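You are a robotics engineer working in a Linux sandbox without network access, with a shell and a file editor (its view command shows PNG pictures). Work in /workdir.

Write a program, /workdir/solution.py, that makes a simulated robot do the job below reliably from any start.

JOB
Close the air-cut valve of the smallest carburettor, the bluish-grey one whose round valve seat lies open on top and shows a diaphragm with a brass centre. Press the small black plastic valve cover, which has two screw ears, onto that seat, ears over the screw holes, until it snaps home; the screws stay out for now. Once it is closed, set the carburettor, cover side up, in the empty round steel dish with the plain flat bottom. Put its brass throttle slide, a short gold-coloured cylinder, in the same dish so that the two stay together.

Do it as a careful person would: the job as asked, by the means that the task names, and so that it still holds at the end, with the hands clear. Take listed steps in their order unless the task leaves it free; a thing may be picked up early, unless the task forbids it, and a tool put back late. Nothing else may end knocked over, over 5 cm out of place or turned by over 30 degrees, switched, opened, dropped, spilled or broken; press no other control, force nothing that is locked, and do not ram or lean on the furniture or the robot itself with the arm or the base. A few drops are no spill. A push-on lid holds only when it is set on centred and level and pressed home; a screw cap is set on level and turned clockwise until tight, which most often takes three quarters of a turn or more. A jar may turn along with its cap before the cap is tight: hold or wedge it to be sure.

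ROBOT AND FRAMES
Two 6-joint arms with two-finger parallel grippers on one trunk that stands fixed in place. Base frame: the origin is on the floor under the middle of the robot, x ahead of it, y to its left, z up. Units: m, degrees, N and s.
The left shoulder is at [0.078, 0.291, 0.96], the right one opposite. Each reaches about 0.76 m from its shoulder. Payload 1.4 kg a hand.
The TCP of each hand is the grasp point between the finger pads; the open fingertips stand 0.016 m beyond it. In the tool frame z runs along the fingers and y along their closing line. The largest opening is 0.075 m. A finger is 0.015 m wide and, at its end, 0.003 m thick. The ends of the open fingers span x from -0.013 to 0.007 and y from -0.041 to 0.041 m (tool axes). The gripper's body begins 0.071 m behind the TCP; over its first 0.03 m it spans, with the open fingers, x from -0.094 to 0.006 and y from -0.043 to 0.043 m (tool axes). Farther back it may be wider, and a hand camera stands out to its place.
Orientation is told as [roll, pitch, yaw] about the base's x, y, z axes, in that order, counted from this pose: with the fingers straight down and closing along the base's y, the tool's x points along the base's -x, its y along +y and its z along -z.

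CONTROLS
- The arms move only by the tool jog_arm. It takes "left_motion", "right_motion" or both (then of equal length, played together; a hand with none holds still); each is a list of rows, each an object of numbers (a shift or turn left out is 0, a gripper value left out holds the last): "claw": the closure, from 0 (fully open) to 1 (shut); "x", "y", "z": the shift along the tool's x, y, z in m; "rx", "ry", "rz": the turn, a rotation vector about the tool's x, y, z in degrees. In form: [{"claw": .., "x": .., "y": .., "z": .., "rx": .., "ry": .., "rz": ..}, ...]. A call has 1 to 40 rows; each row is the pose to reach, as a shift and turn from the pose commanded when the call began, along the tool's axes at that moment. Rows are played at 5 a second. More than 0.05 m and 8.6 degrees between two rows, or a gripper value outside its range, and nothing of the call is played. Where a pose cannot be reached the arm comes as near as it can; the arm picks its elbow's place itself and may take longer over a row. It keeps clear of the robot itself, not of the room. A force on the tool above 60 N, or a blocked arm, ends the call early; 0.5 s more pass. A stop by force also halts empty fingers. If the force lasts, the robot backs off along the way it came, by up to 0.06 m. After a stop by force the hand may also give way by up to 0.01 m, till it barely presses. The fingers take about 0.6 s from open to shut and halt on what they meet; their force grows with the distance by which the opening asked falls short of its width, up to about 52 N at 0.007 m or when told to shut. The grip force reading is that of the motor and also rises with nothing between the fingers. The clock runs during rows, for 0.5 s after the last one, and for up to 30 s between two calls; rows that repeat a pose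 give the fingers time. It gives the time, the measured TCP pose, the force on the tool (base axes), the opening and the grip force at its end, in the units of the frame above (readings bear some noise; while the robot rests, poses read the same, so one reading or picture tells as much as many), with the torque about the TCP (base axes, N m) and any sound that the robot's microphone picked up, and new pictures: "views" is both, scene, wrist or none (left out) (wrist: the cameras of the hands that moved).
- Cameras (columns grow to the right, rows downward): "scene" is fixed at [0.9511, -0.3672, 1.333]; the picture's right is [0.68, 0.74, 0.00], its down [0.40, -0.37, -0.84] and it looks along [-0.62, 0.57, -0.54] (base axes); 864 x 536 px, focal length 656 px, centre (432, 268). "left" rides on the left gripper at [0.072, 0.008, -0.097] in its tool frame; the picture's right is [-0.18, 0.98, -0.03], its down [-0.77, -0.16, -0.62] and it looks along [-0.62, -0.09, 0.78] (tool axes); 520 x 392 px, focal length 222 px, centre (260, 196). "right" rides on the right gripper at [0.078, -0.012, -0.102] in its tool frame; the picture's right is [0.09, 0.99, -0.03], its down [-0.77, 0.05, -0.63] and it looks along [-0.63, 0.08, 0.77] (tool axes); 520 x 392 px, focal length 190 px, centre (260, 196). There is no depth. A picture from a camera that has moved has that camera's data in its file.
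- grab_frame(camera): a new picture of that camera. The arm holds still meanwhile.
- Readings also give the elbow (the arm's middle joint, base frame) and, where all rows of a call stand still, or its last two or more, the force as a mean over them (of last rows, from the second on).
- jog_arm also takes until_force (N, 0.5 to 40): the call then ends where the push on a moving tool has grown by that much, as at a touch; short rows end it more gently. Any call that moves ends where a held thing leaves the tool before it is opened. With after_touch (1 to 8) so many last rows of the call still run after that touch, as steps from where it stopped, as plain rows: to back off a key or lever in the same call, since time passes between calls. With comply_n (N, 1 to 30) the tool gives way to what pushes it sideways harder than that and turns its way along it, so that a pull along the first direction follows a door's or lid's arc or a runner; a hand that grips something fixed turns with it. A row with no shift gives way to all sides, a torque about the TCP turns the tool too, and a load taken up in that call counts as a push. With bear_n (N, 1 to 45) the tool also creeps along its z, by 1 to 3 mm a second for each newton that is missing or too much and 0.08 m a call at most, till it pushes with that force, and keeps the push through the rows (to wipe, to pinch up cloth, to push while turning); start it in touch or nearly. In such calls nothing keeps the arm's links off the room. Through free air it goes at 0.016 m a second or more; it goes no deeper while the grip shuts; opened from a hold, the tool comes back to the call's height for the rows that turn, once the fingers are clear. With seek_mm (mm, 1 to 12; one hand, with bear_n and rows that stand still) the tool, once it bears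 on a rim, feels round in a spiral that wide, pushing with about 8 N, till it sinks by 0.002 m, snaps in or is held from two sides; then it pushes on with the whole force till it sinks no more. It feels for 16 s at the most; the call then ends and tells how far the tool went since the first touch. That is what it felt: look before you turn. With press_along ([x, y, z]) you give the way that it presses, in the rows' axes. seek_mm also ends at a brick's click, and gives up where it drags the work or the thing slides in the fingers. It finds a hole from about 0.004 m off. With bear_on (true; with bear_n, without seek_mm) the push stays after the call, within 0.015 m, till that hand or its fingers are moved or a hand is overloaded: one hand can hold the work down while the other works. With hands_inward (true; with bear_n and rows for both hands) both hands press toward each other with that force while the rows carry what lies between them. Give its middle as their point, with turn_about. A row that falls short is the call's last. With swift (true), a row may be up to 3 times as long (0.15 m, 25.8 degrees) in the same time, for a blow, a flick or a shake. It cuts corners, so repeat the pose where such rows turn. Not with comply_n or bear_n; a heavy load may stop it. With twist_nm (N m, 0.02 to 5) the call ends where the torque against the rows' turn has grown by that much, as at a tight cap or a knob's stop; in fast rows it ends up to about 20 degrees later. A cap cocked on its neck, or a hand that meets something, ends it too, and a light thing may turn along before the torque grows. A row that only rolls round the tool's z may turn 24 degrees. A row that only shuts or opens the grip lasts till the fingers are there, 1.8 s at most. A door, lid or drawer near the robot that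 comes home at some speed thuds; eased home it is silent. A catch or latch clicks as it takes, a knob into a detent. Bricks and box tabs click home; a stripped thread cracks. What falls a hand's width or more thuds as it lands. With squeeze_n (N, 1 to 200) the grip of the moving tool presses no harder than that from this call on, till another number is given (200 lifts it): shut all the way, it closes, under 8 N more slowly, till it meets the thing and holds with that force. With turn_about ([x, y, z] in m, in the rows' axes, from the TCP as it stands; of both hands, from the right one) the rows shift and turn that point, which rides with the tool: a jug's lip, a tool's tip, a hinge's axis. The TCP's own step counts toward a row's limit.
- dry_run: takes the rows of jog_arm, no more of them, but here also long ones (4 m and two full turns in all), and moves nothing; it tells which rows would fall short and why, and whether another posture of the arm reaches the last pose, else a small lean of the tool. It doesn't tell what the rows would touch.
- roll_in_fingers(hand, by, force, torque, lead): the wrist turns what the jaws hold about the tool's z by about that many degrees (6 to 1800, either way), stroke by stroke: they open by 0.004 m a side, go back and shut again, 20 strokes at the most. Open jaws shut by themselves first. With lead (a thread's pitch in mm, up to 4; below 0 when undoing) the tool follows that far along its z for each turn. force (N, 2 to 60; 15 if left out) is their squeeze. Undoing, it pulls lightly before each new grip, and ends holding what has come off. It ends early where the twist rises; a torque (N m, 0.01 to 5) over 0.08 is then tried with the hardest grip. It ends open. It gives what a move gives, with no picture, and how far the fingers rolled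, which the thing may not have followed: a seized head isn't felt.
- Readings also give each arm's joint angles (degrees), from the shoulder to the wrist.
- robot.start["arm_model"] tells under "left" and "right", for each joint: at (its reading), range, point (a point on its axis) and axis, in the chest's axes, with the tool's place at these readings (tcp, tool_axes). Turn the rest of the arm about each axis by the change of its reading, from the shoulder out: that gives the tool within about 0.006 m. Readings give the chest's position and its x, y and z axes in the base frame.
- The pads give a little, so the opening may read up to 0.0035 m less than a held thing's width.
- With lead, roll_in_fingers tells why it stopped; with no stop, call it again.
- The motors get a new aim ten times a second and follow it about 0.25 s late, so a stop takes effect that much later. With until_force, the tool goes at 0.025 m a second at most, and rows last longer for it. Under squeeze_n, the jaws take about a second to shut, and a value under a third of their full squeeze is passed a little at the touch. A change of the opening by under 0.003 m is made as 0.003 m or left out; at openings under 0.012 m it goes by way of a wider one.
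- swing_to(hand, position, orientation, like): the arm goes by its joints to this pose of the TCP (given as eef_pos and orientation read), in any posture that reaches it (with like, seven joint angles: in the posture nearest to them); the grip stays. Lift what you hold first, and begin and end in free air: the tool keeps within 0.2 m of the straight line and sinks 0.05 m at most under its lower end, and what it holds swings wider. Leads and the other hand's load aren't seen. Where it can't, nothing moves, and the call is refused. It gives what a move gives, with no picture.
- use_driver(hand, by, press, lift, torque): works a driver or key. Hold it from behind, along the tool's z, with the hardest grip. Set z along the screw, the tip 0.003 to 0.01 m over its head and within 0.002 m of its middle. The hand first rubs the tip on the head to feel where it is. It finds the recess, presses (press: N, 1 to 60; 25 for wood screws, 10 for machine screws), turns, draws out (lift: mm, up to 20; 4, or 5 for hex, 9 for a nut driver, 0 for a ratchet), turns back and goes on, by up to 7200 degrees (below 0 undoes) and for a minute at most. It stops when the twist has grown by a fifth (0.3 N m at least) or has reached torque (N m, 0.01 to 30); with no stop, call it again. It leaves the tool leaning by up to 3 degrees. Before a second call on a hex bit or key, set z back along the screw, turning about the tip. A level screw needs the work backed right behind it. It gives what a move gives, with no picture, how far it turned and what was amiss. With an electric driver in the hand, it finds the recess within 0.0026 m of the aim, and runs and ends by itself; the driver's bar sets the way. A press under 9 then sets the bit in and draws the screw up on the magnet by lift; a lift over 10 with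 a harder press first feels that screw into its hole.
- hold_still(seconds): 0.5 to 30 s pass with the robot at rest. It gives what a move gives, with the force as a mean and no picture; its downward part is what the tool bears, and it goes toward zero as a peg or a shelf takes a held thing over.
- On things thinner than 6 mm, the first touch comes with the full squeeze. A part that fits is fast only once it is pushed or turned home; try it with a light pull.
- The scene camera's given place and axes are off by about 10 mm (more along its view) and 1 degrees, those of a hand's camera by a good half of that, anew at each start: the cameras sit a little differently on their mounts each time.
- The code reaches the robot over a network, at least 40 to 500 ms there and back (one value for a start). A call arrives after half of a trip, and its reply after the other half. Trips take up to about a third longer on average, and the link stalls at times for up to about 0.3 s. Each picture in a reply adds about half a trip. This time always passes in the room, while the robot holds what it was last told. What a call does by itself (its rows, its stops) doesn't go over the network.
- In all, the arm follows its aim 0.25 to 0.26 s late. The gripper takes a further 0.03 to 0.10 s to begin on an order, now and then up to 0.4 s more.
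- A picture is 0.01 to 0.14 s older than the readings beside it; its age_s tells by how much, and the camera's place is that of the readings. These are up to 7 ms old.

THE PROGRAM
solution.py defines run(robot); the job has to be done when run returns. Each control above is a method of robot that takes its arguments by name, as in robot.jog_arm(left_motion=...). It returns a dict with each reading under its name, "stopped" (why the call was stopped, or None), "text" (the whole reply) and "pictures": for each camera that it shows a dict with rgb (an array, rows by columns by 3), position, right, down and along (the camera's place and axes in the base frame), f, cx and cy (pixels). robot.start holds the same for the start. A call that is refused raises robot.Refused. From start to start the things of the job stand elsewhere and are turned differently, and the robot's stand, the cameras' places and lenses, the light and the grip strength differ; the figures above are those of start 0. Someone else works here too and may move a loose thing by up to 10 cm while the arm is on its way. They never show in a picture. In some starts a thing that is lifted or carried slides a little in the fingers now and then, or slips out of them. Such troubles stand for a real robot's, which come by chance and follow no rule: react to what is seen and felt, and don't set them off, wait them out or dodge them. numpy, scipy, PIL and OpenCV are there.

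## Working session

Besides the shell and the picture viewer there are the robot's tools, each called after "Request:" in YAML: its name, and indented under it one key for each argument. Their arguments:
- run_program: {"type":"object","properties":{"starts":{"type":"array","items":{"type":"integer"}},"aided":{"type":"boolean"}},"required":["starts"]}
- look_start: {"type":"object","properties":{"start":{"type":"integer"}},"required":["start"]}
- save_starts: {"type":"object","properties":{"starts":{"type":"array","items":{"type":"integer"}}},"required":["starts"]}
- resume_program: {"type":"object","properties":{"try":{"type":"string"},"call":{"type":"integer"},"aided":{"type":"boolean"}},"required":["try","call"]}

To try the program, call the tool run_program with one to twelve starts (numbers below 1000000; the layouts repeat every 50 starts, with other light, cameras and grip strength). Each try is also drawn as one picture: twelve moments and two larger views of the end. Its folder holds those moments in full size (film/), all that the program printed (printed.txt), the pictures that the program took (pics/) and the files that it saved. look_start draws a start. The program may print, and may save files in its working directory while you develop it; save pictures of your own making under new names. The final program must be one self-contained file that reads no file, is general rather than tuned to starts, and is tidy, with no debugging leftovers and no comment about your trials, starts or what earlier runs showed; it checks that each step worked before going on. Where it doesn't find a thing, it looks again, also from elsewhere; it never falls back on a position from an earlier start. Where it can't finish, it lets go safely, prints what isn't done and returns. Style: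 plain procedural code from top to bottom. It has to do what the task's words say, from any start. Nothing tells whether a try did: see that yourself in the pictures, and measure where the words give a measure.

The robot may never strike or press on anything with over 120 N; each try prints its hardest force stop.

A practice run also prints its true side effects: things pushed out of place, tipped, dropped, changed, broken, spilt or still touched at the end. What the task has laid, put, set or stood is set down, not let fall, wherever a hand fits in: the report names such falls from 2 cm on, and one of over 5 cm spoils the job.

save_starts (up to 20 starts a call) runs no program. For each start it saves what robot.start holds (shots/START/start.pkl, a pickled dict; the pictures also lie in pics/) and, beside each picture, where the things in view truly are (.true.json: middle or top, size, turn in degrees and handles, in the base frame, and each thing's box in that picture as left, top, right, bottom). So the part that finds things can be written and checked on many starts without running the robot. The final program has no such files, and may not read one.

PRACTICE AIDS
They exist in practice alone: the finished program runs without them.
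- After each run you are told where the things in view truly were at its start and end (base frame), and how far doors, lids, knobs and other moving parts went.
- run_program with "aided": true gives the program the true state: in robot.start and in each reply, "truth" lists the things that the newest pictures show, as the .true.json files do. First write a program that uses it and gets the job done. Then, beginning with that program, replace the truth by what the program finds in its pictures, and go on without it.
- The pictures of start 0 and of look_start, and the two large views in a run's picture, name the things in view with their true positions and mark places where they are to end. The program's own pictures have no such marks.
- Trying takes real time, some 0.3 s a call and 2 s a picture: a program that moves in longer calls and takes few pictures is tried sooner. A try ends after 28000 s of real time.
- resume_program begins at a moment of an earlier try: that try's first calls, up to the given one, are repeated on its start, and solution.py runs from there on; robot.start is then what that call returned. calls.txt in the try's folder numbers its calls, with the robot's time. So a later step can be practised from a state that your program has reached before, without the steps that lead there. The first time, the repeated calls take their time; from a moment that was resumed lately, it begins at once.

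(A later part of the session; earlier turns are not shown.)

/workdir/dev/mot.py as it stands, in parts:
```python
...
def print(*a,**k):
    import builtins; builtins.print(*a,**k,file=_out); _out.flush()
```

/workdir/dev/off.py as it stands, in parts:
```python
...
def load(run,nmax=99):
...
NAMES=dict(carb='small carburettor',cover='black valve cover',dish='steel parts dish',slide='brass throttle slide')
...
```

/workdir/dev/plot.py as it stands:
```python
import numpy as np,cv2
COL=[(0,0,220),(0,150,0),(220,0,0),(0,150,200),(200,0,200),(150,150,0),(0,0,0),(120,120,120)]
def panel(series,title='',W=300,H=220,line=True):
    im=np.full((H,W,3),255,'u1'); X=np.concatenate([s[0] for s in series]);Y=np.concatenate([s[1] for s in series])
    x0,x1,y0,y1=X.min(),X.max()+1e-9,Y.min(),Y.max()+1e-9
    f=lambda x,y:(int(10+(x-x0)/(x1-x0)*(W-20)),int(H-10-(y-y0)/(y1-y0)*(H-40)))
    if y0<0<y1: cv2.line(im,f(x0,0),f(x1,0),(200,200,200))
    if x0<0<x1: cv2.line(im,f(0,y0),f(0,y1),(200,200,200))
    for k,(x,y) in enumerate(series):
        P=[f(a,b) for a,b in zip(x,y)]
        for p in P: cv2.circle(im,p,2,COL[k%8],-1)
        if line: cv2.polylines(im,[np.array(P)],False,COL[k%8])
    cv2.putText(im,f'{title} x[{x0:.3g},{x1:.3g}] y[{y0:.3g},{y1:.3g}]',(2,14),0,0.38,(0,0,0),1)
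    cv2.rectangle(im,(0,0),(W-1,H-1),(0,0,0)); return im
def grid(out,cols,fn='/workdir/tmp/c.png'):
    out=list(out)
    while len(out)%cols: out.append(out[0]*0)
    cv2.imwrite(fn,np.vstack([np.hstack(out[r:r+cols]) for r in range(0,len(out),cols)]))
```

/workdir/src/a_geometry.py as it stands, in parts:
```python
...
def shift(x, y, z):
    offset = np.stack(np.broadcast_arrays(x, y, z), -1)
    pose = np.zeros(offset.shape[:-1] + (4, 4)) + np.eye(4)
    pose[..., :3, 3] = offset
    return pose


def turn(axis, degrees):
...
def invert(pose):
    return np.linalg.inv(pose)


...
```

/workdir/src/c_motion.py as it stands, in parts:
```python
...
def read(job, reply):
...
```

```bash
cd /workdir && cat dev/yaw.py dev/dia.py; cat > tmp/u14.py <<'E'
exec(open('/workdir/dev/off.py').read())
job,allv,log=pickle.load(open(f'/workdir/runs/{sys.argv[1]}/job.pkl','rb'))
last=None
for i,(n,k,o) in enumerate(log):
    if not int(sys.argv[2])<=i<=int(sys.argv[3]): continue
    T={t['name']:t for t in o.get('truth') or []}
    if NAMES['carb'] in T:
        c=T[NAMES['carb']]; P=shift(*np.multiply(c['centre'],1000))@turn(Z,c['yaw']); s=f"{i} carb {c['centre']} {c['yaw']} {c.get('tilt')}"
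        for nm in ('black valve cover','valve diaphragm'):
            if nm in T: s+=f" | {nm[-5:]} {(invert(P)@[*np.multiply(T[nm]['centre'],1000),1])[:3].round(1)} {T[nm].get('yaw',0)-c['yaw']:.0f} {T[nm].get('size')}"
        print(s)
print(T)
E
python tmp/u14.py 034_start63 100 266
```

```text
import pickle,sys,glob,numpy as np,re
for r in sorted(sum((glob.glob('/workdir/runs/'+a+'*/job.pkl') for a in sys.argv[1:]),[])):
    job,allv,log=pickle.load(open(r,'rb')); L=open(r.replace('job.pkl','out.txt')).read().split('\n'); st=0
    for l in L:
        if 'PICK cover' in l: g=l.split(None,3)[3]; st=1
        if 'in hand' in l and st==1: ih=l.split(None,3)[3].replace('-0.0','0.0').replace(' 0.0 0.0 0.0 ',' | '); st=2
        if 'press 1.5' in l and st==2:
            st=0; n=int(l.split()[0]); S=[]
            for i in range(n-3,n):
                T={t['name']:t for t in log[i][2].get('truth') or []}
                if 'black valve cover' in T and 'small carburettor' in T:
                    d,c=T['black valve cover'],T['small carburettor']; a=np.radians(c['yaw']); v=(np.array(d['centre'])-c['centre'])*1000
                    S.append((v[0]*np.cos(a)+v[1]*np.sin(a),-v[0]*np.sin(a)+v[1]*np.cos(a),(d['yaw']-c['yaw']+180)%360-180))
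            print(r.split('/')[3],g,ih,'true',np.round(S[-1][:2],1),np.mean(S,0)[2].round(1),l.split()[-1])
import pickle,sys,glob,numpy as np,re
for r in sorted(sum((glob.glob('/workdir/runs/'+a+'*/job.pkl') for a in sys.argv[1:]),[])):
    job,allv,log=pickle.load(open(r,'rb')); S=[]; snap=len(log)
    for i,(n,k,o) in enumerate(log):
        if 'heard: snap' in o['text']: snap=min(snap,i)
        T={t['name']:t for t in o.get('truth') or []}
        if 'valve diaphragm' in T and 'small carburettor' in T and i<snap:
            d,c=T['valve diaphragm'],T['small carburettor']
            a=np.radians(c['yaw']); v=(np.array(d['centre'])-c['centre'])*1000
            S.append((v[0]*np.cos(a)+v[1]*np.sin(a),-v[0]*np.sin(a)+v[1]*np.cos(a),v[2],c.get('tilt')))
    S=np.array(S); picks=[l.split(None,3)[3].strip() for l in open(r.replace('job.pkl','out.txt')) if 'PICK ettor' in l and int(l.split()[0])<snap]
    if len(S): print(r.split('/')[3],S[0,:3].round(1),(S[-1]-S[0])[:3].round(1),'tilt',S[:,3].max(),picks)
100 carb [0.46, 0.031, 0.796] 31.0 0 | cover [-125.1 -144.2  -20. ] -105 [0.037, 0.037, 0.009] | hragm [ 15.9 -31.7  21. ] -31 None
101 carb [0.46, 0.031, 0.796] 31.0 0 | cover [-125.1 -144.2  -20. ] -105 [0.037, 0.037, 0.009] | hragm [ 15.9 -31.7  21. ] -31 None
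102 carb [0.46, 0.031, 0.796] 31.0 0 | cover [-125.1 -144.2  -20. ] -105 [0.037, 0.037, 0.009] | hragm [ 15.9 -31.7  21. ] -31 None
103 carb [0.46, 0.031, 0.796] 31.0 0 | cover [-125.1 -144.2  -20. ] -105 [0.037, 0.037, 0.009] | hragm [ 15.9 -31.7  21. ] -31 None
104 carb [0.46, 0.031, 0.796] 31.0 0 | cover [-125.1 -144.2  -20. ] -105 [0.037, 0.037, 0.009] | hragm [ 15.9 -31.7  21. ] -31 None
105 carb [0.46, 0.031, 0.796] 31.0 0 | cover [-125.1 -144.2  -20. ] -105 [0.037, 0.037, 0.009] | hragm [ 15.9 -31.7  21. ] -31 None
106 carb [0.46, 0.031, 0.796] 31.0 0 | cover [-125.1 -144.2  -20. ] -105 [0.037, 0.037, 0.009] | hragm [ 15.9 -31.7  21. ] -31 None
107 carb [0.46, 0.031, 0.796] 31.0 0 | cover [-125.1 -144.2  -20. ] -105 [0.037, 0.037, 0.009] | hragm [ 15.9 -31.7  21. ] -31 None
108 carb [0.46, 0.031, 0.796] 31.0 0 | cover [-125.1 -144.2  -20. ] -105 [0.037, 0.037, 0.009] | hragm [ 15.9 -31.7  21. ] -31 None
109 carb [0.46, 0.031, 0.796] 31.0 0 | cover [-125.1 -144.2  -20. ] -105 [0.037, 0.037, 0.009] | hragm [ 15.9 -31.7  21. ] -31 None
110 carb [0.46, 0.031, 0.796] 31.0 0 | cover [-125.1 -144.2  -20. ] -105 [0.037, 0.037, 0.009] | hragm [ 15.9 -31.7  21. ] -31 None
111 carb [0.46, 0.031, 0.796] 31.0 0 | cover [-125.1 -144.2  -20. ] -105 [0.037, 0.037, 0.009] | hragm [ 15.9 -31.7  21. ] -31 None
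112 carb [0.46, 0.031, 0.796] 31.0 0 | cover [-125.1 -144.2  -20. ] -105 [0.037, 0.037, 0.009] | hragm [ 15.9 -31.7  21. ] -31 None
113 carb [0.46, 0.031, 0.796] 31.0 0 | cover [-125.1 -144.2  -20. ] -105 [0.037, 0.037, 0.009] | hragm [ 15.9 -31.7  21. ] -31 None
114 carb [0.46, 0.031, 0.796] 31.0 0 | cover [-125.1 -144.2  -20. ] -105 [0.037, 0.037, 0.009] | hragm [ 15.9 -31.7  21. ] -31 None
115 carb [0.46, 0.031, 0.796] 31.0 0 | cover [-125.1 -144.2  -20. ] -105 [0.037, 0.037, 0.009] | hragm [ 15.9 -31.7  21. ] -31 None
116 carb [0.46, 0.031, 0.796] 31.0 0 | cover [-125.1 -144.2  -20. ] -105 [0.037, 0.037, 0.009] | hragm [ 15.9 -31.7  21. ] -31 None
117 carb [0.46, 0.031, 0.796] 31.0 0 | cover [-125.1 -144.2  -20. ] -105 [0.037, 0.037, 0.009] | hragm [ 15.9 -31.7  21. ] -31 None
118 carb [0.461, 0.031, 0.796] 32.0 0 | cover [-128.5 -141.4  -20. ] -106 [0.037, 0.037, 0.009] | hragm [ 16.2 -32.5  21. ] -32 None
119 carb [0.459, 0.031, 0.814] 32.0 1 | cover [-126.8 -142.5  -38. ] -106 [0.037, 0.037, 0.009] | hragm [ 16.2 -32.5  21. ] -32 None
120 carb [0.459, 0.03, 0.815] 32.0 1 | cover [-126.2 -141.6  -39. ] -106 [0.037, 0.037, 0.009] | hragm [ 17.6 -32.2  21. ] -32 None
121 carb [0.396, 0.0, 0.816] -51.0 1 | cover [141.5 -74.7 -40. ] -23 [0.037, 0.037, 0.009] | hragm [ 17.5 -30.9  21. ] 51 None
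122 carb [0.375, -0.043, 0.816] -102.0 1 | cover [100.7  74.6 -40. ] 28 [0.037, 0.037, 0.009] | hragm [ 16.9 -31.2  21. ] 102 None
123 carb [0.375, -0.043, 0.816] -102.0 1 | cover [100.7  74.6 -40. ] 28 [0.037, 0.037, 0.009] | hragm [ 16.9 -31.2  21. ] 102 None
124 carb [0.375, -0.043, 0.816] -102.0 1 | cover [100.7  74.6 -40. ] 28 [0.037, 0.037, 0.009]
125 carb [0.374, -0.045, 0.814] -102.0 1 | cover [ 98.5  75.1 -38. ] 28 [0.037, 0.037, 0.009]
126 carb [0.376, -0.046, 0.816] -102.0 1 | cover [ 98.  73. -40.] 28 [0.037, 0.037, 0.009]
127 carb [0.376, -0.046, 0.807] -102.0 1 | cover [ 98.  73. -31.] 28 [0.037, 0.037, 0.009]
128 carb [0.376, -0.046, 0.796] -102.0 0 | cover [ 98.  73. -20.] 28 [0.037, 0.037, 0.009]
129 carb [0.376, -0.046, 0.796] -102.0 0 | cover [ 98.  73. -20.] 28 [0.037, 0.037, 0.009]
130 carb [0.376, -0.046, 0.796] -102.0 0 | cover [ 98.  73. -20.] 28 [0.037, 0.037, 0.009]
131 carb [0.376, -0.046, 0.796] -102.0 0 | cover [ 98.  73. -20.] 28 [0.037, 0.037, 0.009]
132 carb [0.376, -0.046, 0.796] -102.0 0 | cover [ 98.  73. -20.] 28 [0.037, 0.037, 0.009]
133 carb [0.376, -0.046, 0.796] -102.0 0 | cover [ 98.  73. -20.] 28 [0.037, 0.037, 0.009]
134 carb [0.376, -0.046, 0.796] -102.0 0 | cover [ 98.  73. -20.] 28 [0.037, 0.037, 0.009]
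135 carb [0.376, -0.046, 0.796] -102.0 0 | cover [ 98.  73. -20.] 28 [0.037, 0.037, 0.009]
136 carb [0.376, -0.046, 0.796] -102.0 0 | cover [ 98.  73. -20.] 28 [0.037, 0.037, 0.009] | hragm [ 17.1 -32.2  21. ] 102 None
137 carb [0.376, -0.046, 0.796] -102.0 0 | cover [ 98.  73. -20.] 28 [0.037, 0.037, 0.009] | hragm [ 17.1 -32.2  21. ] 102 None
138 carb [0.376, -0.046, 0.796] -102.0 0 | cover [ 98.  73. -20.] 28 [0.037, 0.037, 0.009] | hragm [ 17.1 -32.2  21. ] 102 None
139 carb [0.376, -0.046, 0.796] -102.0 0
140 carb [0.376, -0.046, 0.796] -102.0 0
141 carb [0.376, -0.046, 0.796] -102.0 0
142 carb [0.376, -0.046, 0.796] -102.0 0 | cover [ 98.  73. -20.] 28 [0.037, 0.037, 0.009] | hragm [ 17.1 -32.2  21. ] 102 None
143 carb [0.376, -0.046, 0.796] -102.0 0 | cover [ 98.  73. -20.] 28 [0.037, 0.037, 0.009] | hragm [ 17.1 -32.2  21. ] 102 None
144 carb [0.376, -0.046, 0.796] -102.0 0 | cover [ 98.  73. -20.] 28 [0.037, 0.037, 0.009] | hragm [ 17.1 -32.2  21. ] 102 None
145 carb [0.376, -0.046, 0.796] -102.0 0 | cover [ 98.  73. -20.] 28 [0.037, 0.037, 0.009] | hragm [ 17.1 -32.2  21. ] 102 None
146 carb [0.376, -0.046, 0.796] -102.0 0 | cover [ 98.  73. -20.] 28 [0.037, 0.037, 0.009] | hragm [ 17.1 -32.2  21. ] 102 None
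147 carb [0.376, -0.046, 0.796] -102.0 0 | cover [ 98.  73. -20.] 28 [0.037, 0.037, 0.009] | hragm [ 17.1 -32.2  21. ] 102 None
148 carb [0.376, -0.046, 0.796] -102.0 0 | cover [ 98.  73. -20.] 28 [0.037, 0.037, 0.009] | hragm [ 17.1 -32.2  21. ] 102 None
149 carb [0.376, -0.046, 0.796] -102.0 0 | cover [ 96.2  71.6 -18. ] 29 [0.037, 0.037, 0.009] | hragm [ 17.1 -32.2  21. ] 102 None
150 carb [0.376, -0.046, 0.796] -102.0 0 | cover [97.6 69.8  4. ] 29 [0.037, 0.037, 0.009] | hragm [ 17.1 -32.2  21. ] 102 None
151 carb [0.376, -0.046, 0.796] -102.0 0 | cover [97.4 70.8  6. ] 28 [0.037, 0.037, 0.009] | hragm [ 17.1 -32.2  21. ] 102 None
152 carb [0.376, -0.046, 0.796] -102.0 0 | cover [ 15.7 -30.4  45. ] 0 [0.037, 0.037, 0.009] | hragm [ 17.1 -32.2  21. ] 102 None
153 carb [0.376, -0.046, 0.796] -102.0 0 | cover [ 95.7 -31.8  46. ] -1 [0.037, 0.037, 0.009] | hragm [ 17.1 -32.2  21. ] 102 None
154 carb [0.376, -0.046, 0.796] -102.0 0 | cover [ 95.7 -31.8  46. ] -1 [0.037, 0.037, 0.009] | hragm [ 17.1 -32.2  21. ] 102 None
155 carb [0.376, -0.046, 0.796] -102.0 0 | cover [ 17.3 -33.1  82. ] 0 [0.037, 0.037, 0.009] | hragm [ 17.1 -32.2  21. ] 102 None
156 carb [0.376, -0.046, 0.796] -102.0 0 | cover [ 17.3 -33.1  82. ] 0 [0.037, 0.037, 0.009] | hragm [ 17.1 -32.2  21. ] 102 None
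157 carb [0.376, -0.046, 0.796] -102.0 0 | cover [ 17.3 -33.1  82. ] 0 [0.037, 0.037, 0.009] | hragm [ 17.1 -32.2  21. ] 102 None
158 carb [0.376, -0.046, 0.796] -102.0 0 | cover [ 16.3 -33.3  40. ] -1 [0.037, 0.037, 0.009] | hragm [ 17.1 -32.2  21. ] 102 None
159 carb [0.376, -0.046, 0.796] -102.0 0 | cover [ 17.3 -33.1  33. ] -1 [0.037, 0.037, 0.009] | hragm [ 17.1 -32.2  21. ] 102 None
160 carb [0.376, -0.046, 0.796] -102.0 0 | cover [ 18.  -31.9  33. ] -2 [0.037, 0.037, 0.009] | hragm [ 17.1 -32.2  21. ] 102 None
161 carb [0.375, -0.046, 0.796] -102.0 0 | cover [ 16.6 -30.2  28. ] -2 [0.037, 0.037, 0.009] | hragm [ 17.1 -32.2  21. ] 102 None
162 carb [0.375, -0.046, 0.796] -102.0 0 | cover [ 16.9 -31.2  28. ] -2 [0.037, 0.037, 0.009] | hragm [ 17.1 -32.2  21. ] 102 None
163 carb [0.375, -0.046, 0.796] -102.0 0 | cover [ 16.9 -31.2  28. ] -2 [0.037, 0.037, 0.009] | hragm [ 17.1 -32.2  21. ] 102 None
164 carb [0.375, -0.046, 0.796] -102.0 0 | cover [ 17.1 -32.2  33. ] 2 [0.037, 0.037, 0.009] | hragm [ 17.1 -32.2  21. ] 102 None
165 carb [0.375, -0.046, 0.796] -102.0 0 | cover [ 15.9 -31.4  32. ] 2 [0.037, 0.037, 0.009] | hragm [ 17.1 -32.2  21. ] 102 None
166 carb [0.375, -0.046, 0.796] -102.0 0 | cover [ 17.1 -32.2  34. ] 2 [0.037, 0.037, 0.009] | hragm [ 17.1 -32.2  21. ] 102 None
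167 carb [0.375, -0.046, 0.796] -102.0 0 | cover [ 16.9 -31.2  34. ] 2 [0.037, 0.037, 0.009] | hragm [ 17.1 -32.2  21. ] 102 None
168 carb [0.375, -0.046, 0.796] -102.0 0 | cover [ 15.9 -31.4  28. ] 2 [0.037, 0.037, 0.009] | hragm [ 17.1 -32.2  21. ] 102 None
169 carb [0.375, -0.046, 0.796] -102.0 0 | cover [ 15.9 -31.4  28. ] 2 [0.037, 0.037, 0.009] | hragm [ 17.1 -32.2  21. ] 102 None
170 carb [0.375, -0.046, 0.796] -102.0 0 | cover [ 15.9 -31.4  28. ] 2 [0.037, 0.037, 0.009] | hragm [ 17.1 -32.2  21. ] 102 None
171 carb [0.375, -0.046, 0.796] -102.0 0 | cover [ 18.  -31.9  32. ] -5 [0.037, 0.037, 0.009] | hragm [ 17.1 -32.2  21. ] 102 None
172 carb [0.375, -0.046, 0.796] -102.0 0 | cover [ 17.8 -31.   33. ] -5 [0.037, 0.037, 0.009] | hragm [ 17.1 -32.2  21. ] 102 None
173 carb [0.375, -0.046, 0.796] -102.0 0 | cover [ 17.8 -31.   33. ] -5 [0.037, 0.037, 0.009] | hragm [ 17.1 -32.2  21. ] 102 None
174 carb [0.375, -0.046, 0.796] -102.0 0 | cover [ 17.8 -31.   34. ] -5 [0.037, 0.037, 0.009] | hragm [ 17.1 -32.2  21. ] 102 None
175 carb [0.375, -0.046, 0.796] -102.0 0 | cover [ 16.6 -30.2  28. ] -5 [0.037, 0.037, 0.009] | hragm [ 17.1 -32.2  21. ] 102 None
176 carb [0.375, -0.046, 0.796] -102.0 0 | cover [ 16.6 -30.2  28. ] -5 [0.037, 0.037, 0.009] | hragm [ 17.1 -32.2  21. ] 102 None
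177 carb [0.375, -0.046, 0.796] -102.0 0 | cover [ 16.6 -30.2  28. ] -4 [0.037, 0.037, 0.009] | hragm [ 17.1 -32.2  21. ] 102 None
178 carb [0.375, -0.046, 0.796] -102.0 0 | cover [ 18.  -31.9  31. ] -1 [0.037, 0.037, 0.009] | hragm [ 17.1 -32.2  21. ] 102 None
179 carb [0.375, -0.046, 0.796] -102.0 0 | cover [ 20.2 -32.5  32. ] -1 [0.037, 0.037, 0.009] | hragm [ 17.1 -32.2  21. ] 102 None
180 carb [0.375, -0.046, 0.796] -102.0 0 | cover [ 19.  -31.7  34. ] -1 [0.037, 0.037, 0.009] | hragm [ 17.1 -32.2  21. ] 102 None
181 carb [0.375, -0.046, 0.796] -102.0 0 | cover [ 19.  -31.7  34. ] -1 [0.037, 0.037, 0.009] | hragm [ 17.1 -32.2  21. ] 102 None
182 carb [0.375, -0.047, 0.796] -101.0 0 | cover [ 16.1 -30.5  28. ] -2 [0.037, 0.037, 0.009] | hragm [ 16.3 -31.5  21. ] 101 None
183 carb [0.375, -0.047, 0.796] -101.0 0 | cover [ 16.1 -30.5  28. ] -2 [0.037, 0.037, 0.009] | hragm [ 16.3 -31.5  21. ] 101 None
184 carb [0.375, -0.047, 0.796] -101.0 0 | cover [ 16.1 -30.5  28. ] -2 [0.037, 0.037, 0.009] | hragm [ 16.3 -31.5  21. ] 101 None
185 carb [0.375, -0.047, 0.796] -101.0 0 | cover [ 16.1 -30.5  31. ] -2 [0.037, 0.037, 0.009] | hragm [ 16.3 -31.5  21. ] 101 None
186 carb [0.375, -0.047, 0.796] -101.0 0 | cover [ 16.1 -30.5  33. ] -2 [0.037, 0.037, 0.009] | hragm [ 16.3 -31.5  21. ] 101 None
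187 carb [0.375, -0.047, 0.796] -101.0 0 | cover [ 14.9 -29.7  33. ] -2 [0.037, 0.037, 0.009] | hragm [ 16.3 -31.5  21. ] 101 None
188 carb [0.376, -0.046, 0.796] -102.0 0 | cover [ 16.9 -31.2  28. ] -1 [0.037, 0.037, 0.009] | hragm [ 15.9 -31.4  21. ] 102 None
189 carb [0.376, -0.046, 0.796] -102.0 0 | cover [ 16.9 -31.2  28. ] -1 [0.037, 0.037, 0.009] | hragm [ 15.9 -31.4  21. ] 102 None
190 carb [0.376, -0.046, 0.796] -102.0 0 | cover [ 16.9 -31.2  28. ] -1 [0.037, 0.037, 0.009] | hragm [ 15.9 -31.4  21. ] 102 None
191 carb [0.376, -0.046, 0.796] -102.0 0 | cover [ 15.3 -33.6  32. ] -1 [0.037, 0.037, 0.009] | hragm [ 16.1 -32.4  21. ] 102 None
192 carb [0.376, -0.046, 0.796] -102.0 0 | cover [ 16.5 -34.3  33. ] -1 [0.037, 0.037, 0.009] | hragm [ 16.1 -32.4  21. ] 102 None
193 carb [0.376, -0.046, 0.796] -102.0 0 | cover [ 15.1 -32.6  34. ] -1 [0.037, 0.037, 0.009] | hragm [ 16.1 -32.4  21. ] 102 None
194 carb [0.376, -0.046, 0.796] -102.0 0 | cover [ 17.7 -35.1  32. ] 0 [0.037, 0.037, 0.009] | hragm [ 16.1 -32.4  21. ] 102 None
195 carb [0.376, -0.046, 0.796] -102.0 0 | cover [ 16.5 -34.3  33. ] 0 [0.037, 0.037, 0.009] | hragm [ 16.1 -32.4  21. ] 102 None
196 carb [0.376, -0.046, 0.796] -102.0 0 | cover [ 15.3 -33.6  28. ] -1 [0.037, 0.037, 0.009] | hragm [ 16.1 -32.4  21. ] 102 None
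197 carb [0.376, -0.046, 0.796] -102.0 0 | cover [ 15.3 -33.6  28. ] -1 [0.037, 0.037, 0.009] | hragm [ 16.1 -32.4  21. ] 102 None
198 carb [0.375, -0.047, 0.797] -102.0 3 | cover [ 16.3 -33.3  26. ] -1 [0.037, 0.037, 0.009] | hragm [ 17.1 -32.2  19. ] 102 None
199 carb [0.376, -0.046, 0.796] -102.0 0 | cover [ 17.3 -33.1  45. ] 0 [0.037, 0.037, 0.009] | hragm [ 16.1 -32.4  21. ] 102 None
200 carb [0.376, -0.046, 0.796] -102.0 0 | cover [ 16.3 -33.3  45. ] 0 [0.037, 0.037, 0.009] | hragm [ 16.1 -32.4  21. ] 102 None
201 carb [0.376, -0.046, 0.796] -102.0 0 | cover [ 26.7 -96.6  46. ] 62 [0.037, 0.037, 0.009] | hragm [ 16.1 -32.4  21. ] 102 None
202 carb [0.376, -0.046, 0.796] -102.0 0 | cover [ 26.9 -97.5  -6. ] 62 [0.037, 0.037, 0.009] | hragm [ 16.1 -32.4  21. ] 102 None
203 carb [0.376, -0.046, 0.796] -102.0 0 | cover [ 27.1 -98.5 -18. ] 62 [0.037, 0.037, 0.009] | hragm [ 16.1 -32.4  21. ] 102 None
204 carb [0.376, -0.046, 0.796] -102.0 0 | cover [ 27.1 -98.5 -18. ] 62 [0.037, 0.037, 0.009] | hragm [ 16.1 -32.4  21. ] 102 None
205 carb [0.376, -0.046, 0.796] -102.0 0 | cover [ 27.1 -98.5 -19. ] 62 [0.037, 0.037, 0.009] | hragm [ 16.1 -32.4  21. ] 102 None
206 carb [0.376, -0.046, 0.796] -102.0 0 | cover [ 27.1 -98.5 -19. ] 62 [0.037, 0.037, 0.009] | hragm [ 16.1 -32.4  21. ] 102 None
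207 carb [0.376, -0.046, 0.796] -102.0 0 | cover [ 27.1 -98.5 -19. ] 62 [0.037, 0.037, 0.009] | hragm [ 16.1 -32.4  21. ] 102 None
208 carb [0.376, -0.046, 0.796] -102.0 0
209 carb [0.376, -0.046, 0.796] -102.0 0
210 carb [0.376, -0.046, 0.796] -102.0 0
211 carb [0.376, -0.046, 0.796] -102.0 0 | cover [ 27.1 -98.5 -19. ] 62 [0.037, 0.037, 0.009] | hragm [ 16.1 -32.4  21. ] 102 None
212 carb [0.376, -0.046, 0.796] -102.0 0 | cover [ 27.1 -98.5 -19. ] 62 [0.037, 0.037, 0.009] | hragm [ 16.1 -32.4  21. ] 102 None
213 carb [0.376, -0.046, 0.796] -102.0 0 | cover [ 27.1 -98.5 -19. ] 62 [0.037, 0.037, 0.009] | hragm [ 16.1 -32.4  21. ] 102 None
214 carb [0.376, -0.046, 0.796] -102.0 0 | cover [ 27.1 -98.5 -19. ] 62 [0.037, 0.037, 0.009] | hragm [ 16.1 -32.4  21. ] 102 None
215 carb [0.376, -0.046, 0.796] -102.0 0 | cover [ 27.1 -98.5 -19. ] 62 [0.037, 0.037, 0.009] | hragm [ 16.1 -32.4  21. ] 102 None
216 carb [0.376, -0.046, 0.796] -102.0 0 | cover [ 27.1 -98.5 -19. ] 62 [0.037, 0.037, 0.009] | hragm [ 16.1 -32.4  21. ] 102 None
217 carb [0.376, -0.046, 0.796] -102.0 0 | cover [ 27.1 -98.5 -19. ] 62 [0.037, 0.037, 0.009] | hragm [ 16.1 -32.4  21. ] 102 None
218 carb [0.376, -0.046, 0.796] -102.0 0 | cover [ 27.1 -98.5 -19. ] 62 [0.037, 0.037, 0.009] | hragm [ 16.1 -32.4  21. ] 102 None
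219 carb [0.376, -0.046, 0.796] -102.0 0 | cover [ 27.1 -98.5 -19. ] 62 [0.037, 0.037, 0.009] | hragm [ 16.1 -32.4  21. ] 102 None
220 carb [0.376, -0.046, 0.796] -102.0 0 | cover [ 27.1 -98.5 -19. ] 62 [0.037, 0.037, 0.009] | hragm [ 16.1 -32.4  21. ] 102 None
221 carb [0.376, -0.046, 0.796] -102.0 0 | cover [ 27.1 -98.5 -19. ] 62 [0.037, 0.037, 0.009] | hragm [ 16.1 -32.4  21. ] 102 None
222 carb [0.376, -0.046, 0.796] -102.0 0 | cover [ 27.1 -98.5 -19. ] 62 [0.037, 0.037, 0.009] | hragm [ 16.1 -32.4  21. ] 102 None
223 carb [0.376, -0.046, 0.796] -102.0 0 | cover [ 27.1 -98.5 -19. ] 62 [0.037, 0.037, 0.009] | hragm [ 16.1 -32.4  21. ] 102 None
224 carb [0.376, -0.046, 0.796] -102.0 0 | cover [ 27.1 -98.5 -19. ] 62 [0.037, 0.037, 0.009] | hragm [ 16.1 -32.4  21. ] 102 None
225 carb [0.376, -0.046, 0.796] -102.0 0 | cover [ 27.1 -98.5 -19. ] 62 [0.037, 0.037, 0.009] | hragm [ 16.1 -32.4  21. ] 102 None
226 carb [0.376, -0.046, 0.796] -102.0 0 | cover [ 27.1 -98.5 -19. ] 62 [0.037, 0.037, 0.009] | hragm [ 16.1 -32.4  21. ] 102 None
227 carb [0.376, -0.046, 0.796] -102.0 0
228 carb [0.376, -0.046, 0.796] -102.0 0
229 carb [0.376, -0.046, 0.796] -102.0 0
230 carb [0.376, -0.046, 0.796] -102.0 0 | cover [ 27.1 -98.5 -19. ] 62 [0.037, 0.037, 0.009] | hragm [ 16.1 -32.4  21. ] 102 None
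231 carb [0.376, -0.046, 0.796] -102.0 0 | cover [ 27.1 -98.5 -19. ] 62 [0.037, 0.037, 0.009] | hragm [ 16.1 -32.4  21. ] 102 None
232 carb [0.376, -0.046, 0.796] -102.0 0 | cover [ 27.1 -98.5 -19. ] 62 [0.037, 0.037, 0.009] | hragm [ 16.1 -32.4  21. ] 102 None
233 carb [0.376, -0.046, 0.796] -102.0 0 | cover [ 27.1 -98.5 -19. ] 62 [0.037, 0.037, 0.009] | hragm [ 16.1 -32.4  21. ] 102 None
234 carb [0.376, -0.046, 0.796] -102.0 0 | cover [ 27.1 -98.5 -19. ] 62 [0.037, 0.037, 0.009] | hragm [ 16.1 -32.4  21. ] 102 None
235 carb [0.376, -0.046, 0.796] -102.0 0 | cover [ 27.1 -98.5 -19. ] 62 [0.037, 0.037, 0.009] | hragm [ 16.1 -32.4  21. ] 102 None
236 carb [0.376, -0.046, 0.796] -102.0 0 | cover [ 27.1 -98.5 -19. ] 62 [0.037, 0.037, 0.009] | hragm [ 16.1 -32.4  21. ] 102 None
237 carb [0.376, -0.046, 0.796] -102.0 0 | cover [ 27.1 -98.5 -19. ] 62 [0.037, 0.037, 0.009] | hragm [ 16.1 -32.4  21. ] 102 None
238 carb [0.376, -0.046, 0.796] -102.0 0 | cover [ 26.9 -97.5 -19. ] 62 [0.037, 0.037, 0.009] | hragm [ 16.1 -32.4  21. ] 102 None
239 carb [0.376, -0.046, 0.796] -102.0 0 | cover [ 28.1 -98.3  43. ] 62 [0.037, 0.037, 0.009] | hragm [ 16.1 -32.4  21. ] 102 None
240 carb [0.376, -0.046, 0.796] -102.0 0 | cover [ 17.5 -34.1  42. ] 0 [0.037, 0.037, 0.009] | hragm [ 16.1 -32.4  21. ] 102 None
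241 carb [0.376, -0.046, 0.796] -102.0 0 | cover [-53.1 -72.6  44. ] 0 [0.037, 0.037, 0.009] | hragm [ 16.1 -32.4  21. ] 102 None
242 carb [0.376, -0.046, 0.796] -102.0 0 | cover [-53.1 -72.6  44. ] 0 [0.037, 0.037, 0.009] | hragm [ 16.1 -32.4  21. ] 102 None
243 carb [0.376, -0.046, 0.796] -102.0 0 | cover [ 16.6 -30.2  81. ] 0 [0.037, 0.037, 0.009] | hragm [ 16.1 -32.4  21. ] 102 None
244 carb [0.376, -0.046, 0.796] -102.0 0 | cover [ 16.6 -30.2  81. ] 0 [0.037, 0.037, 0.009] | hragm [ 16.1 -32.4  21. ] 102 None
245 carb [0.376, -0.046, 0.796] -102.0 0 | cover [ 16.6 -30.2  81. ] 0 [0.037, 0.037, 0.009] | hragm [ 16.1 -32.4  21. ] 102 None
246 carb [0.376, -0.046, 0.796] -102.0 0 | cover [ 15.7 -30.4  39. ] 0 [0.037, 0.037, 0.009] | hragm [ 16.1 -32.4  21. ] 102 None
247 carb [0.376, -0.046, 0.796] -102.0 0 | cover [ 16.9 -31.2  32. ] 0 [0.037, 0.037, 0.009] | hragm [ 16.1 -32.4  21. ] 102 None
248 carb [0.376, -0.046, 0.796] -102.0 0 | cover [ 15.9 -31.4  32. ] 0 [0.037, 0.037, 0.009] | hragm [ 16.1 -32.4  21. ] 102 None
249 carb [0.376, -0.046, 0.796] -102.0 0 | cover [ 15.9 -31.4  32. ] 0 [0.037, 0.037, 0.009] | hragm [ 16.1 -32.4  21. ] 102 None
250 carb [0.376, -0.046, 0.796] -102.0 0 | cover [ 15.9 -31.4  31. ] 0 [0.037, 0.037, 0.009] | hragm [ 16.1 -32.4  21. ] 102 None
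251 carb [0.375, -0.046, 0.796] -102.0 0 | cover [ 15.7 -30.4  27. ] 0 [0.037, 0.037, 0.009] | hragm [ 15.9 -31.4  21. ] 102 None
252 carb [0.375, -0.046, 0.796] -102.0 0 | cover [ 15.7 -30.4  27. ] 0 [0.037, 0.037, 0.009] | hragm [ 15.9 -31.4  21. ] 102 None
253 carb [0.375, -0.046, 0.796] -102.0 0 | cover [ 15.7 -30.4  27. ] 0 [0.037, 0.037, 0.009] | hragm [ 15.9 -31.4  21. ] 102 None
254 carb [0.375, -0.046, 0.796] -102.0 0 | cover [ 15.7 -30.4  27. ] 0 [0.037, 0.037, 0.009] | hragm [ 15.9 -31.4  21. ] 102 None
255 carb [0.375, -0.046, 0.796] -102.0 0 | cover [ 15.7 -30.4  27. ] 0 [0.037, 0.037, 0.009] | hragm [ 15.9 -31.4  21. ] 102 None
256 carb [0.375, -0.046, 0.796] -102.0 0 | cover [ 15.7 -30.4  27. ] 0 [0.037, 0.037, 0.009] | hragm [ 15.9 -31.4  21. ] 102 None
257 carb [0.375, -0.046, 0.796] -102.0 0
258 carb [0.375, -0.046, 0.796] -102.0 0
259 carb [0.375, -0.046, 0.796] -102.0 0 | cover [ 15.7 -30.4  27. ] 0 [0.037, 0.037, 0.009] | hragm [ 15.9 -31.4  21. ] 102 None
260 carb [0.375, -0.046, 0.796] -102.0 0 | cover [ 15.7 -30.4  27. ] 0 [0.037, 0.037, 0.009] | hragm [ 15.9 -31.4  21. ] 102 None
261 carb [0.375, -0.046, 0.796] -102.0 0 | cover [ 15.7 -30.4  27. ] 0 [0.037, 0.037, 0.009] | hragm [ 15.9 -31.4  21. ] 102 None
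262 carb [0.375, -0.046, 0.796] -102.0 0 | cover [ 15.7 -30.4  27. ] 0 [0.037, 0.037, 0.009] | hragm [ 15.9 -31.4  21. ] 102 None
263 carb [0.375, -0.046, 0.796] -102.0 0 | cover [ 15.7 -30.4  27. ] 0 [0.037, 0.037, 0.009] | hragm [ 15.9 -31.4  21. ] 102 None
264 carb [0.375, -0.046, 0.796] -102.0 0 | cover [ 15.7 -30.4  27. ] 0 [0.037, 0.037, 0.009] | hragm [ 15.9 -31.4  21. ] 102 None
265 carb [0.375, -0.046, 0.796] -102.0 0 | cover [ 15.7 -30.4  27. ] 0 [0.037, 0.037, 0.009] | hragm [ 15.9 -31.4  21. ] 102 None
266 carb [0.375, -0.046, 0.796] -102.0 0 | cover [ 15.7 -30.4  27. ] 0 [0.037, 0.037, 0.009] | hragm [ 15.9 -31.4  21. ] 102 None
{'small carburettor': {'name': 'small carburettor', 'centre': [0.375, -0.046, 0.796], 'size': [0.069, 0.099, 0.047], 'yaw': -102.0, 'tilt': 0, 'foot_top_z': [0.772, 0.819]}, 'steel parts dish': {'name': 'steel parts dish', 'centre': [0.414, 0.286, 0.793], 'size': [0.15, 0.146, 0.042], 'yaw': -11.0, 'tilt': 0, 'foot_top_z': [0.772, 0.814]}, 'brass throttle slide': {'name': 'brass throttle slide', 'centre': [0.355, 0.131, 0.781], 'size': [0.037, 0.017, 0.017], 'yaw': -162.0, 'tilt': 0, 'foot_top_z': [0.772, 0.789]}, 'black valve cover': {'name': 'black valve cover', 'centre': [0.342, -0.055, 0.823], 'size': [0.037, 0.037, 0.009], 'yaw': -102.0, 'tilt': 0, 'foot_top_z': [0.818, 0.827]}, 'valve diaphragm': {'name': 'valve diaphragm', 'centre': [0.341, -0.055, 0.817], 'corners': [[0.359, -0.056, 0.817], [0.336, -0.045, 0.817], [0.329, -0.057, 0.817], [0.342, -0.064, 0.817]], 'top_z': 0.817}, 'paper offcut': {'name': 'paper offcut', 'centre': [0.702, -0.01, 0.79], 'corners': [[0.733, 0.033, 0.814], [0.664, 0.037, 0.783], [0.693, -0.06, 0.772], [0.719, -0.046, 0.787]], 'top_z': 0.814, 'own_corners': [[0.664, 0.037, 0.783], [0.693, -0.06, 0.772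], [0.719, -0.046, 0.787], [0.733, 0.033, 0.814]], 'lies_open': 1.0}, 'clutch pulley': {'name': 'clutch pulley', 'centre': [0.757, 0.038, 0.792], 'size': [0.095, 0.095, 0.04], 'yaw': -90.0, 'tilt': 0, 'foot_top_z': [0.772, 0.812]}, 'white wrapping paper': {'name': 'white wrapping paper', 'centre': [0.758, 0.123, 0.791], 'corners': [[0.853, 0.082, 0.802], [0.832, 0.201, 0.776], [0.688, 0.188, 0.772], [0.67, 0.061, 0.779]], 'top_z': 0.828, 'own_corners': [[0.688, 0.188, 0.772], [0.67, 0.061, 0.779], [0.808, 0.042, 0.809], [0.832, 0.201, 0.776]], 'lies_open': 1.0}}
```

```bash
cd /workdir && cat > dev/ride.py <<'E'
# how the cover sat in the fingers: rise on closing, tilt; and how many presses it took
exec(open('/workdir/dev/off.py').read())
for r in sorted(sum((glob.glob('/workdir/runs/'+a+'*/job.pkl') for a in sys.argv[1:]),[])):
    job,allv,log=pickle.load(open(r,'rb')); L=open(r.replace('job.pkl','out.txt')).read().split('\n'); st=0
    def tr(i): return next((t for t in log[i][2].get('truth') or [] if t['name']==NAMES['cover']),None)
    for l in L:
        if 'PICK' in l: g=l.split(None,3)[3]; st='cover' in l and 'w24' in l; k=0
        if st and ' held' in l:
            n=int(l.split()[0]); h=l.split(None,2)[2]; A=[tr(i) for i in (n-1,n,n+1,n+2)]
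            s=' '.join(f"{a['foot_top_z'][0]*1000:.0f}-{a['foot_top_z'][1]*1000%100:.0f}/{a['tilt']}" if a else '-' for a in A)
        if st and 'press 1.5' in l: k+=1; z=l.split()[5] if k==1 else z
        if st and k and ('let_go' in l or 'TROUBLE' in l): print(r.split('/')[3][1:].replace('_start',':'),g,'z',h.split()[2],h.split()[6],s,'pressz',z,'n',k,'FAIL'*('TROUBLE' in l)); st=0
E
python dev/ride.py 026 027 032 033 034
```

```text
26:26 right w24 h116 l10 z 0.5 w24.2 776-85/0 776-85/0 825-35/1 838-47/1 pressz -0.8 n 1 
26:29 right w24 h116 l10 z 0.6 w24.4 782-90/0 782-90/0 829-38/1 831-40/1 pressz 0.2 n 1 
26:39 right w24 h-64 l0 z 0.4 w24.5 787-96/0 787-96/1 837-47/1 839-49/1 pressz -0.2 n 1 
26:6 right w24 h116 l0 z 0.1 w24.4 770-79/0 770-79/0 814-24/1 818-27/0 pressz 0.2 n 1 
27:2 right w24 h116 l0 z 0.0 w24.5 780-89/0 780-89/0 806-16/0 836-45/1 pressz -0.6 n 1 
27:22 right w24 h116 l0 z 0.4 w24.8 770-79/0 770-80/0 789-98/1 791-0/1 pressz -0.9 n 1 
27:27 right w24 h116 l20 z -0.9 w23.4 771-80/0 771-80/0 790-0/1 792-1/1 pressz 0.4 n 8 
27:27 right w24 h116 l10 z 0.1 w23.4 771-80/0 771-80/0 831-41/1 833-43/1 pressz -0.2 n 1 
27:28 right w24 h116 l0 z -0.1 w24.4 789-98/0 789-98/0 800-10/1 804-13/1 pressz 0.0 n 1 
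27:28 right w24 h116 l10 z -0.6 w24.4 836-46/1 837-47/1 852-61/1 852-62/1 pressz -0.7 n 5 FAIL
27:28 right w24 h104 l0 z 0.4 w24.8 789-98/0 789-98/0 850-59/1 851-60/1 pressz -1.1 n 1 
27:28 left w24 h-64 l10 z 0.5 w24.4 836-46/1 836-46/1 852-61/0 853-63/1 pressz -1.3 n 1 
27:28 right w24 h104 l10 z 0.5 w24.8 836-46/1 836-47/2 851-61/2 853-63/2 pressz -1.4 n 1 
27:37 right w24 h-64 l0 z -0.4 w24.5 782-91/0 782-91/0 792-2/1 795-4/0 pressz 0.5 n 1 
27:9 left w24 h116 l20 z -0.1 w23.6 785-94/0 786-94/0 832-41/1 834-43/1 pressz -0.7 n 1 
32:10 right w24 h116 l0 z -0.3 w24.5 780-89/0 780-89/0 794-3/0 841-50/1 pressz -0.0 n 1 
32:16 right w24 h116 l0 z -0.1 w24.4 773-82/0 773-82/0 789-98/0 835-44/1 pressz -0.5 n 1 
32:19 right w24 h116 l0 z -0.2 w24.6 775-84/0 775-84/0 828-37/0 831-40/0 pressz -0.3 n 1 
32:4 right w24 h116 l0 z 0.3 w24.3 778-87/0 778-87/0 793-2/0 839-48/0 pressz 0.3 n 1 
32:78 right w24 h116 l0 z 0.4 w24.5 789-98/0 789-98/0 824-33/0 852-61/0 pressz -0.2 n 1 
32:87 right w24 h-64 l0 z 0.3 w23.8 782-91/0 782-91/0 838-48/1 841-51/1 pressz 0.9 n 1 
33:137 right w24 h-64 l0 z 0.1 w24.4 782-91/0 782-91/0 841-50/0 845-54/0 pressz -0.4 n 1 
33:21 right w24 h116 l10 z 0.1 w24.5 781-90/0 781-90/0 795-4/0 843-52/1 pressz -0.1 n 1 
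33:23 right w24 h116 l0 z -0.1 w24.6 770-79/0 770-79/0 795-4/0 832-41/1 pressz -0.4 n 1 
33:24 right w24 h116 l0 z -0.2 w23.8 788-97/0 788-97/0 800-9/1 801-11/1 pressz -0.5 n 1 
33:31 right w24 h104 l0 z 0.1 w24.8 790-98/0 790-98/0 802-12/0 849-58/0 pressz 0.5 n 1 
33:32 right w24 h116 l10 z -0.8 w24.5 778-87/0 778-87/0 808-17/1 810-19/0 pressz 0.2 n 1 
34:33 right w24 h116 l10 z -0.6 w23.8 779-88/0 779-88/0 838-47/0 839-48/0 pressz 0.6 n 1 
34:34 right w24 h-64 l0 z -0.5 w24.6 782-91/0 782-91/0 810-19/0 845-54/0 pressz -0.1 n 1 
34:35 right w24 h116 l0 z 0.5 w23.7 770-79/0 770-79/0 782-91/1 786-95/1 pressz 0.8 n 1 
34:38 right w24 h116 l0 z -0.2 w24.4 772-81/0 772-81/0 833-42/1 834-43/0 pressz 0.3 n 1 
34:63 right w24 h116 l0 z 0.4 w24.7 772-81/0 772-83/2 795-6/2 797-8/2 pressz -0.8 n 6 FAIL
34:63 right w24 h116 l10 z 0.2 w24.5 772-81/0 772-81/0 835-44/0 833-43/1 pressz -0.1 n 1 
34:89 right w24 h-64 l0 z -0.2 w24.3 787-96/0 787-96/0 846-55/0 849-57/0 pressz 0.1 n 1 
```

```bash
cd /workdir && grep -H "TROUBLE\|>>" runs/02[2-7]*/out.txt runs/03[2-4]*/out.txt | grep -v "heard: snap'\]" | sed 's/runs.0//; s/_start/:/; s/.out.txt//' | cut -c1-150 | head -70
```

```text
22:17:198 !! TROUBLE pick the fingers missed the valve cover
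22:18:135 !! TROUBLE set_down something is in the way of the carburettor
22:18:155 !! TROUBLE set_down something is in the way of the carburettor
22:18:453 !! TROUBLE set_down something is in the way of the throttle slide
22:25:214 !! TROUBLE pick the carburettor seems to have been moved
22:3:214 !! TROUBLE pick the carburettor seems to have been moved
22:3:312 !! TROUBLE pick the carburettor seems to have been moved
22:3:353 !! TROUBLE pick the fingers missed the carburettor
22:3:409 !! TROUBLE pick the carburettor seems to have been moved
22:36:112    >> jog_arm stopped in row 18 (right hand): the held thing left the tool; the commanded pose is now the measured one ['stopped in row 18 (
22:36:112 !! TROUBLE move stopped in row 18 (right hand): the held thing left the tool; the commanded pose is now the measured one
22:36:163 !! TROUBLE pick the carburettor seems to have been moved
22:36:308 !! TROUBLE set_down something is in the way of the carburettor
22:36:328 !! TROUBLE set_down something is in the way of the carburettor
23:30:296 !! TROUBLE pick the throttle slide may have been moved
24:37:199 !! TROUBLE pick the fingers missed the valve cover
24:37:285 !! TROUBLE pick the fingers missed the valve cover
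24:37:368    >> jog_arm stopped in row 1 (right hand): the force on the tool passed its limit at 60 N (the readings are from after the stop); the comm
24:37:369    >> jog_arm None ['stops so far: 1, the hardest at 60 N']
24:37:370    >> jog_arm None ['stops so far: 1, the hardest at 60 N']
24:37:371    >> jog_arm None ['stops so far: 1, the hardest at 60 N']
24:37:371 !! TROUBLE pick the fingers missed the valve cover
24:37:372    >> jog_arm None ['stops so far: 1, the hardest at 60 N']
24:37:373    >> swing_to None ['stops so far: 1, the hardest at 60 N']
24:37:374    >> jog_arm None ['stops so far: 1, the hardest at 60 N']
24:37:376    >> jog_arm None ['stops so far: 1, the hardest at 60 N']
24:37:378    >> jog_arm None ['stops so far: 1, the hardest at 60 N']
24:37:380    >> jog_arm None ['stops so far: 1, the hardest at 60 N']
24:37:382    >> jog_arm None ['stops so far: 1, the hardest at 60 N']
24:37:383    >> jog_arm None ['stops so far: 1, the hardest at 60 N']
24:37:384    >> jog_arm None ['stops so far: 1, the hardest at 60 N']
24:37:386    >> jog_arm None ['stops so far: 1, the hardest at 60 N']
24:37:388    >> jog_arm None ['stops so far: 1, the hardest at 60 N']
24:37:390    >> jog_arm None ['stops so far: 1, the hardest at 60 N']
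24:37:392    >> jog_arm None ['stops so far: 1, the hardest at 60 N']
24:37:393    >> jog_arm None ['stops so far: 1, the hardest at 60 N']
24:37:395    >> jog_arm None ['stops so far: 1, the hardest at 60 N']
24:37:397    >> jog_arm None ['stops so far: 1, the hardest at 60 N']
24:37:399    >> jog_arm None ['stops so far: 1, the hardest at 60 N']
24:37:400    >> swing_to None ['stops so far: 1, the hardest at 60 N']
24:37:401    >> jog_arm None ['stops so far: 1, the hardest at 60 N']
24:37:403    >> jog_arm None ['stops so far: 1, the hardest at 60 N']
24:37:405    >> jog_arm None ['stops so far: 1, the hardest at 60 N']
24:37:407    >> jog_arm None ['stops so far: 1, the hardest at 60 N']
24:37:408    >> jog_arm None ['stops so far: 1, the hardest at 60 N']
24:37:410    >> jog_arm None ['stops so far: 1, the hardest at 60 N']
24:37:412    >> jog_arm None ['stops so far: 1, the hardest at 60 N']
24:37:414    >> jog_arm None ['stops so far: 1, the hardest at 60 N']
24:37:416    >> jog_arm None ['stops so far: 1, the hardest at 60 N']
24:37:417    >> jog_arm None ['stops so far: 1, the hardest at 60 N']
24:37:419    >> jog_arm None ['stops so far: 1, the hardest at 60 N']
24:37:421    >> jog_arm None ['stops so far: 1, the hardest at 60 N']
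24:37:423    >> jog_arm None ['stops so far: 1, the hardest at 60 N']
24:37:424    >> swing_to None ['stops so far: 1, the hardest at 60 N']
24:37:425    >> jog_arm None ['stops so far: 1, the hardest at 60 N']
24:37:427    >> jog_arm None ['stops so far: 1, the hardest at 60 N']
24:37:428    >> jog_arm None ['stops so far: 1, the hardest at 60 N']
24:37:430    >> jog_arm None ['stops so far: 1, the hardest at 60 N']
24:37:432    >> jog_arm None ['stops so far: 1, the hardest at 60 N']
24:37:433    >> swing_to None ['stops so far: 1, the hardest at 60 N']
24:37:434    >> jog_arm None ['stops so far: 1, the hardest at 60 N']
24:37:436    >> jog_arm None ['stops so far: 1, the hardest at 60 N']
24:37:438    >> jog_arm None ['stops so far: 1, the hardest at 60 N']
24:37:441    >> jog_arm None ['stops so far: 1, the hardest at 60 N']
24:37:442    >> swing_to None ['stops so far: 1, the hardest at 60 N']
24:37:443    >> jog_arm None ['stops so far: 1, the hardest at 60 N']
24:37:445    >> jog_arm None ['stops so far: 1, the hardest at 60 N']
24:37:447    >> jog_arm None ['stops so far: 1, the hardest at 60 N']
24:37:449    >> jog_arm None ['stops so far: 1, the hardest at 60 N']
24:37:451    >> jog_arm None ['stops so far: 1, the hardest at 60 N']
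```

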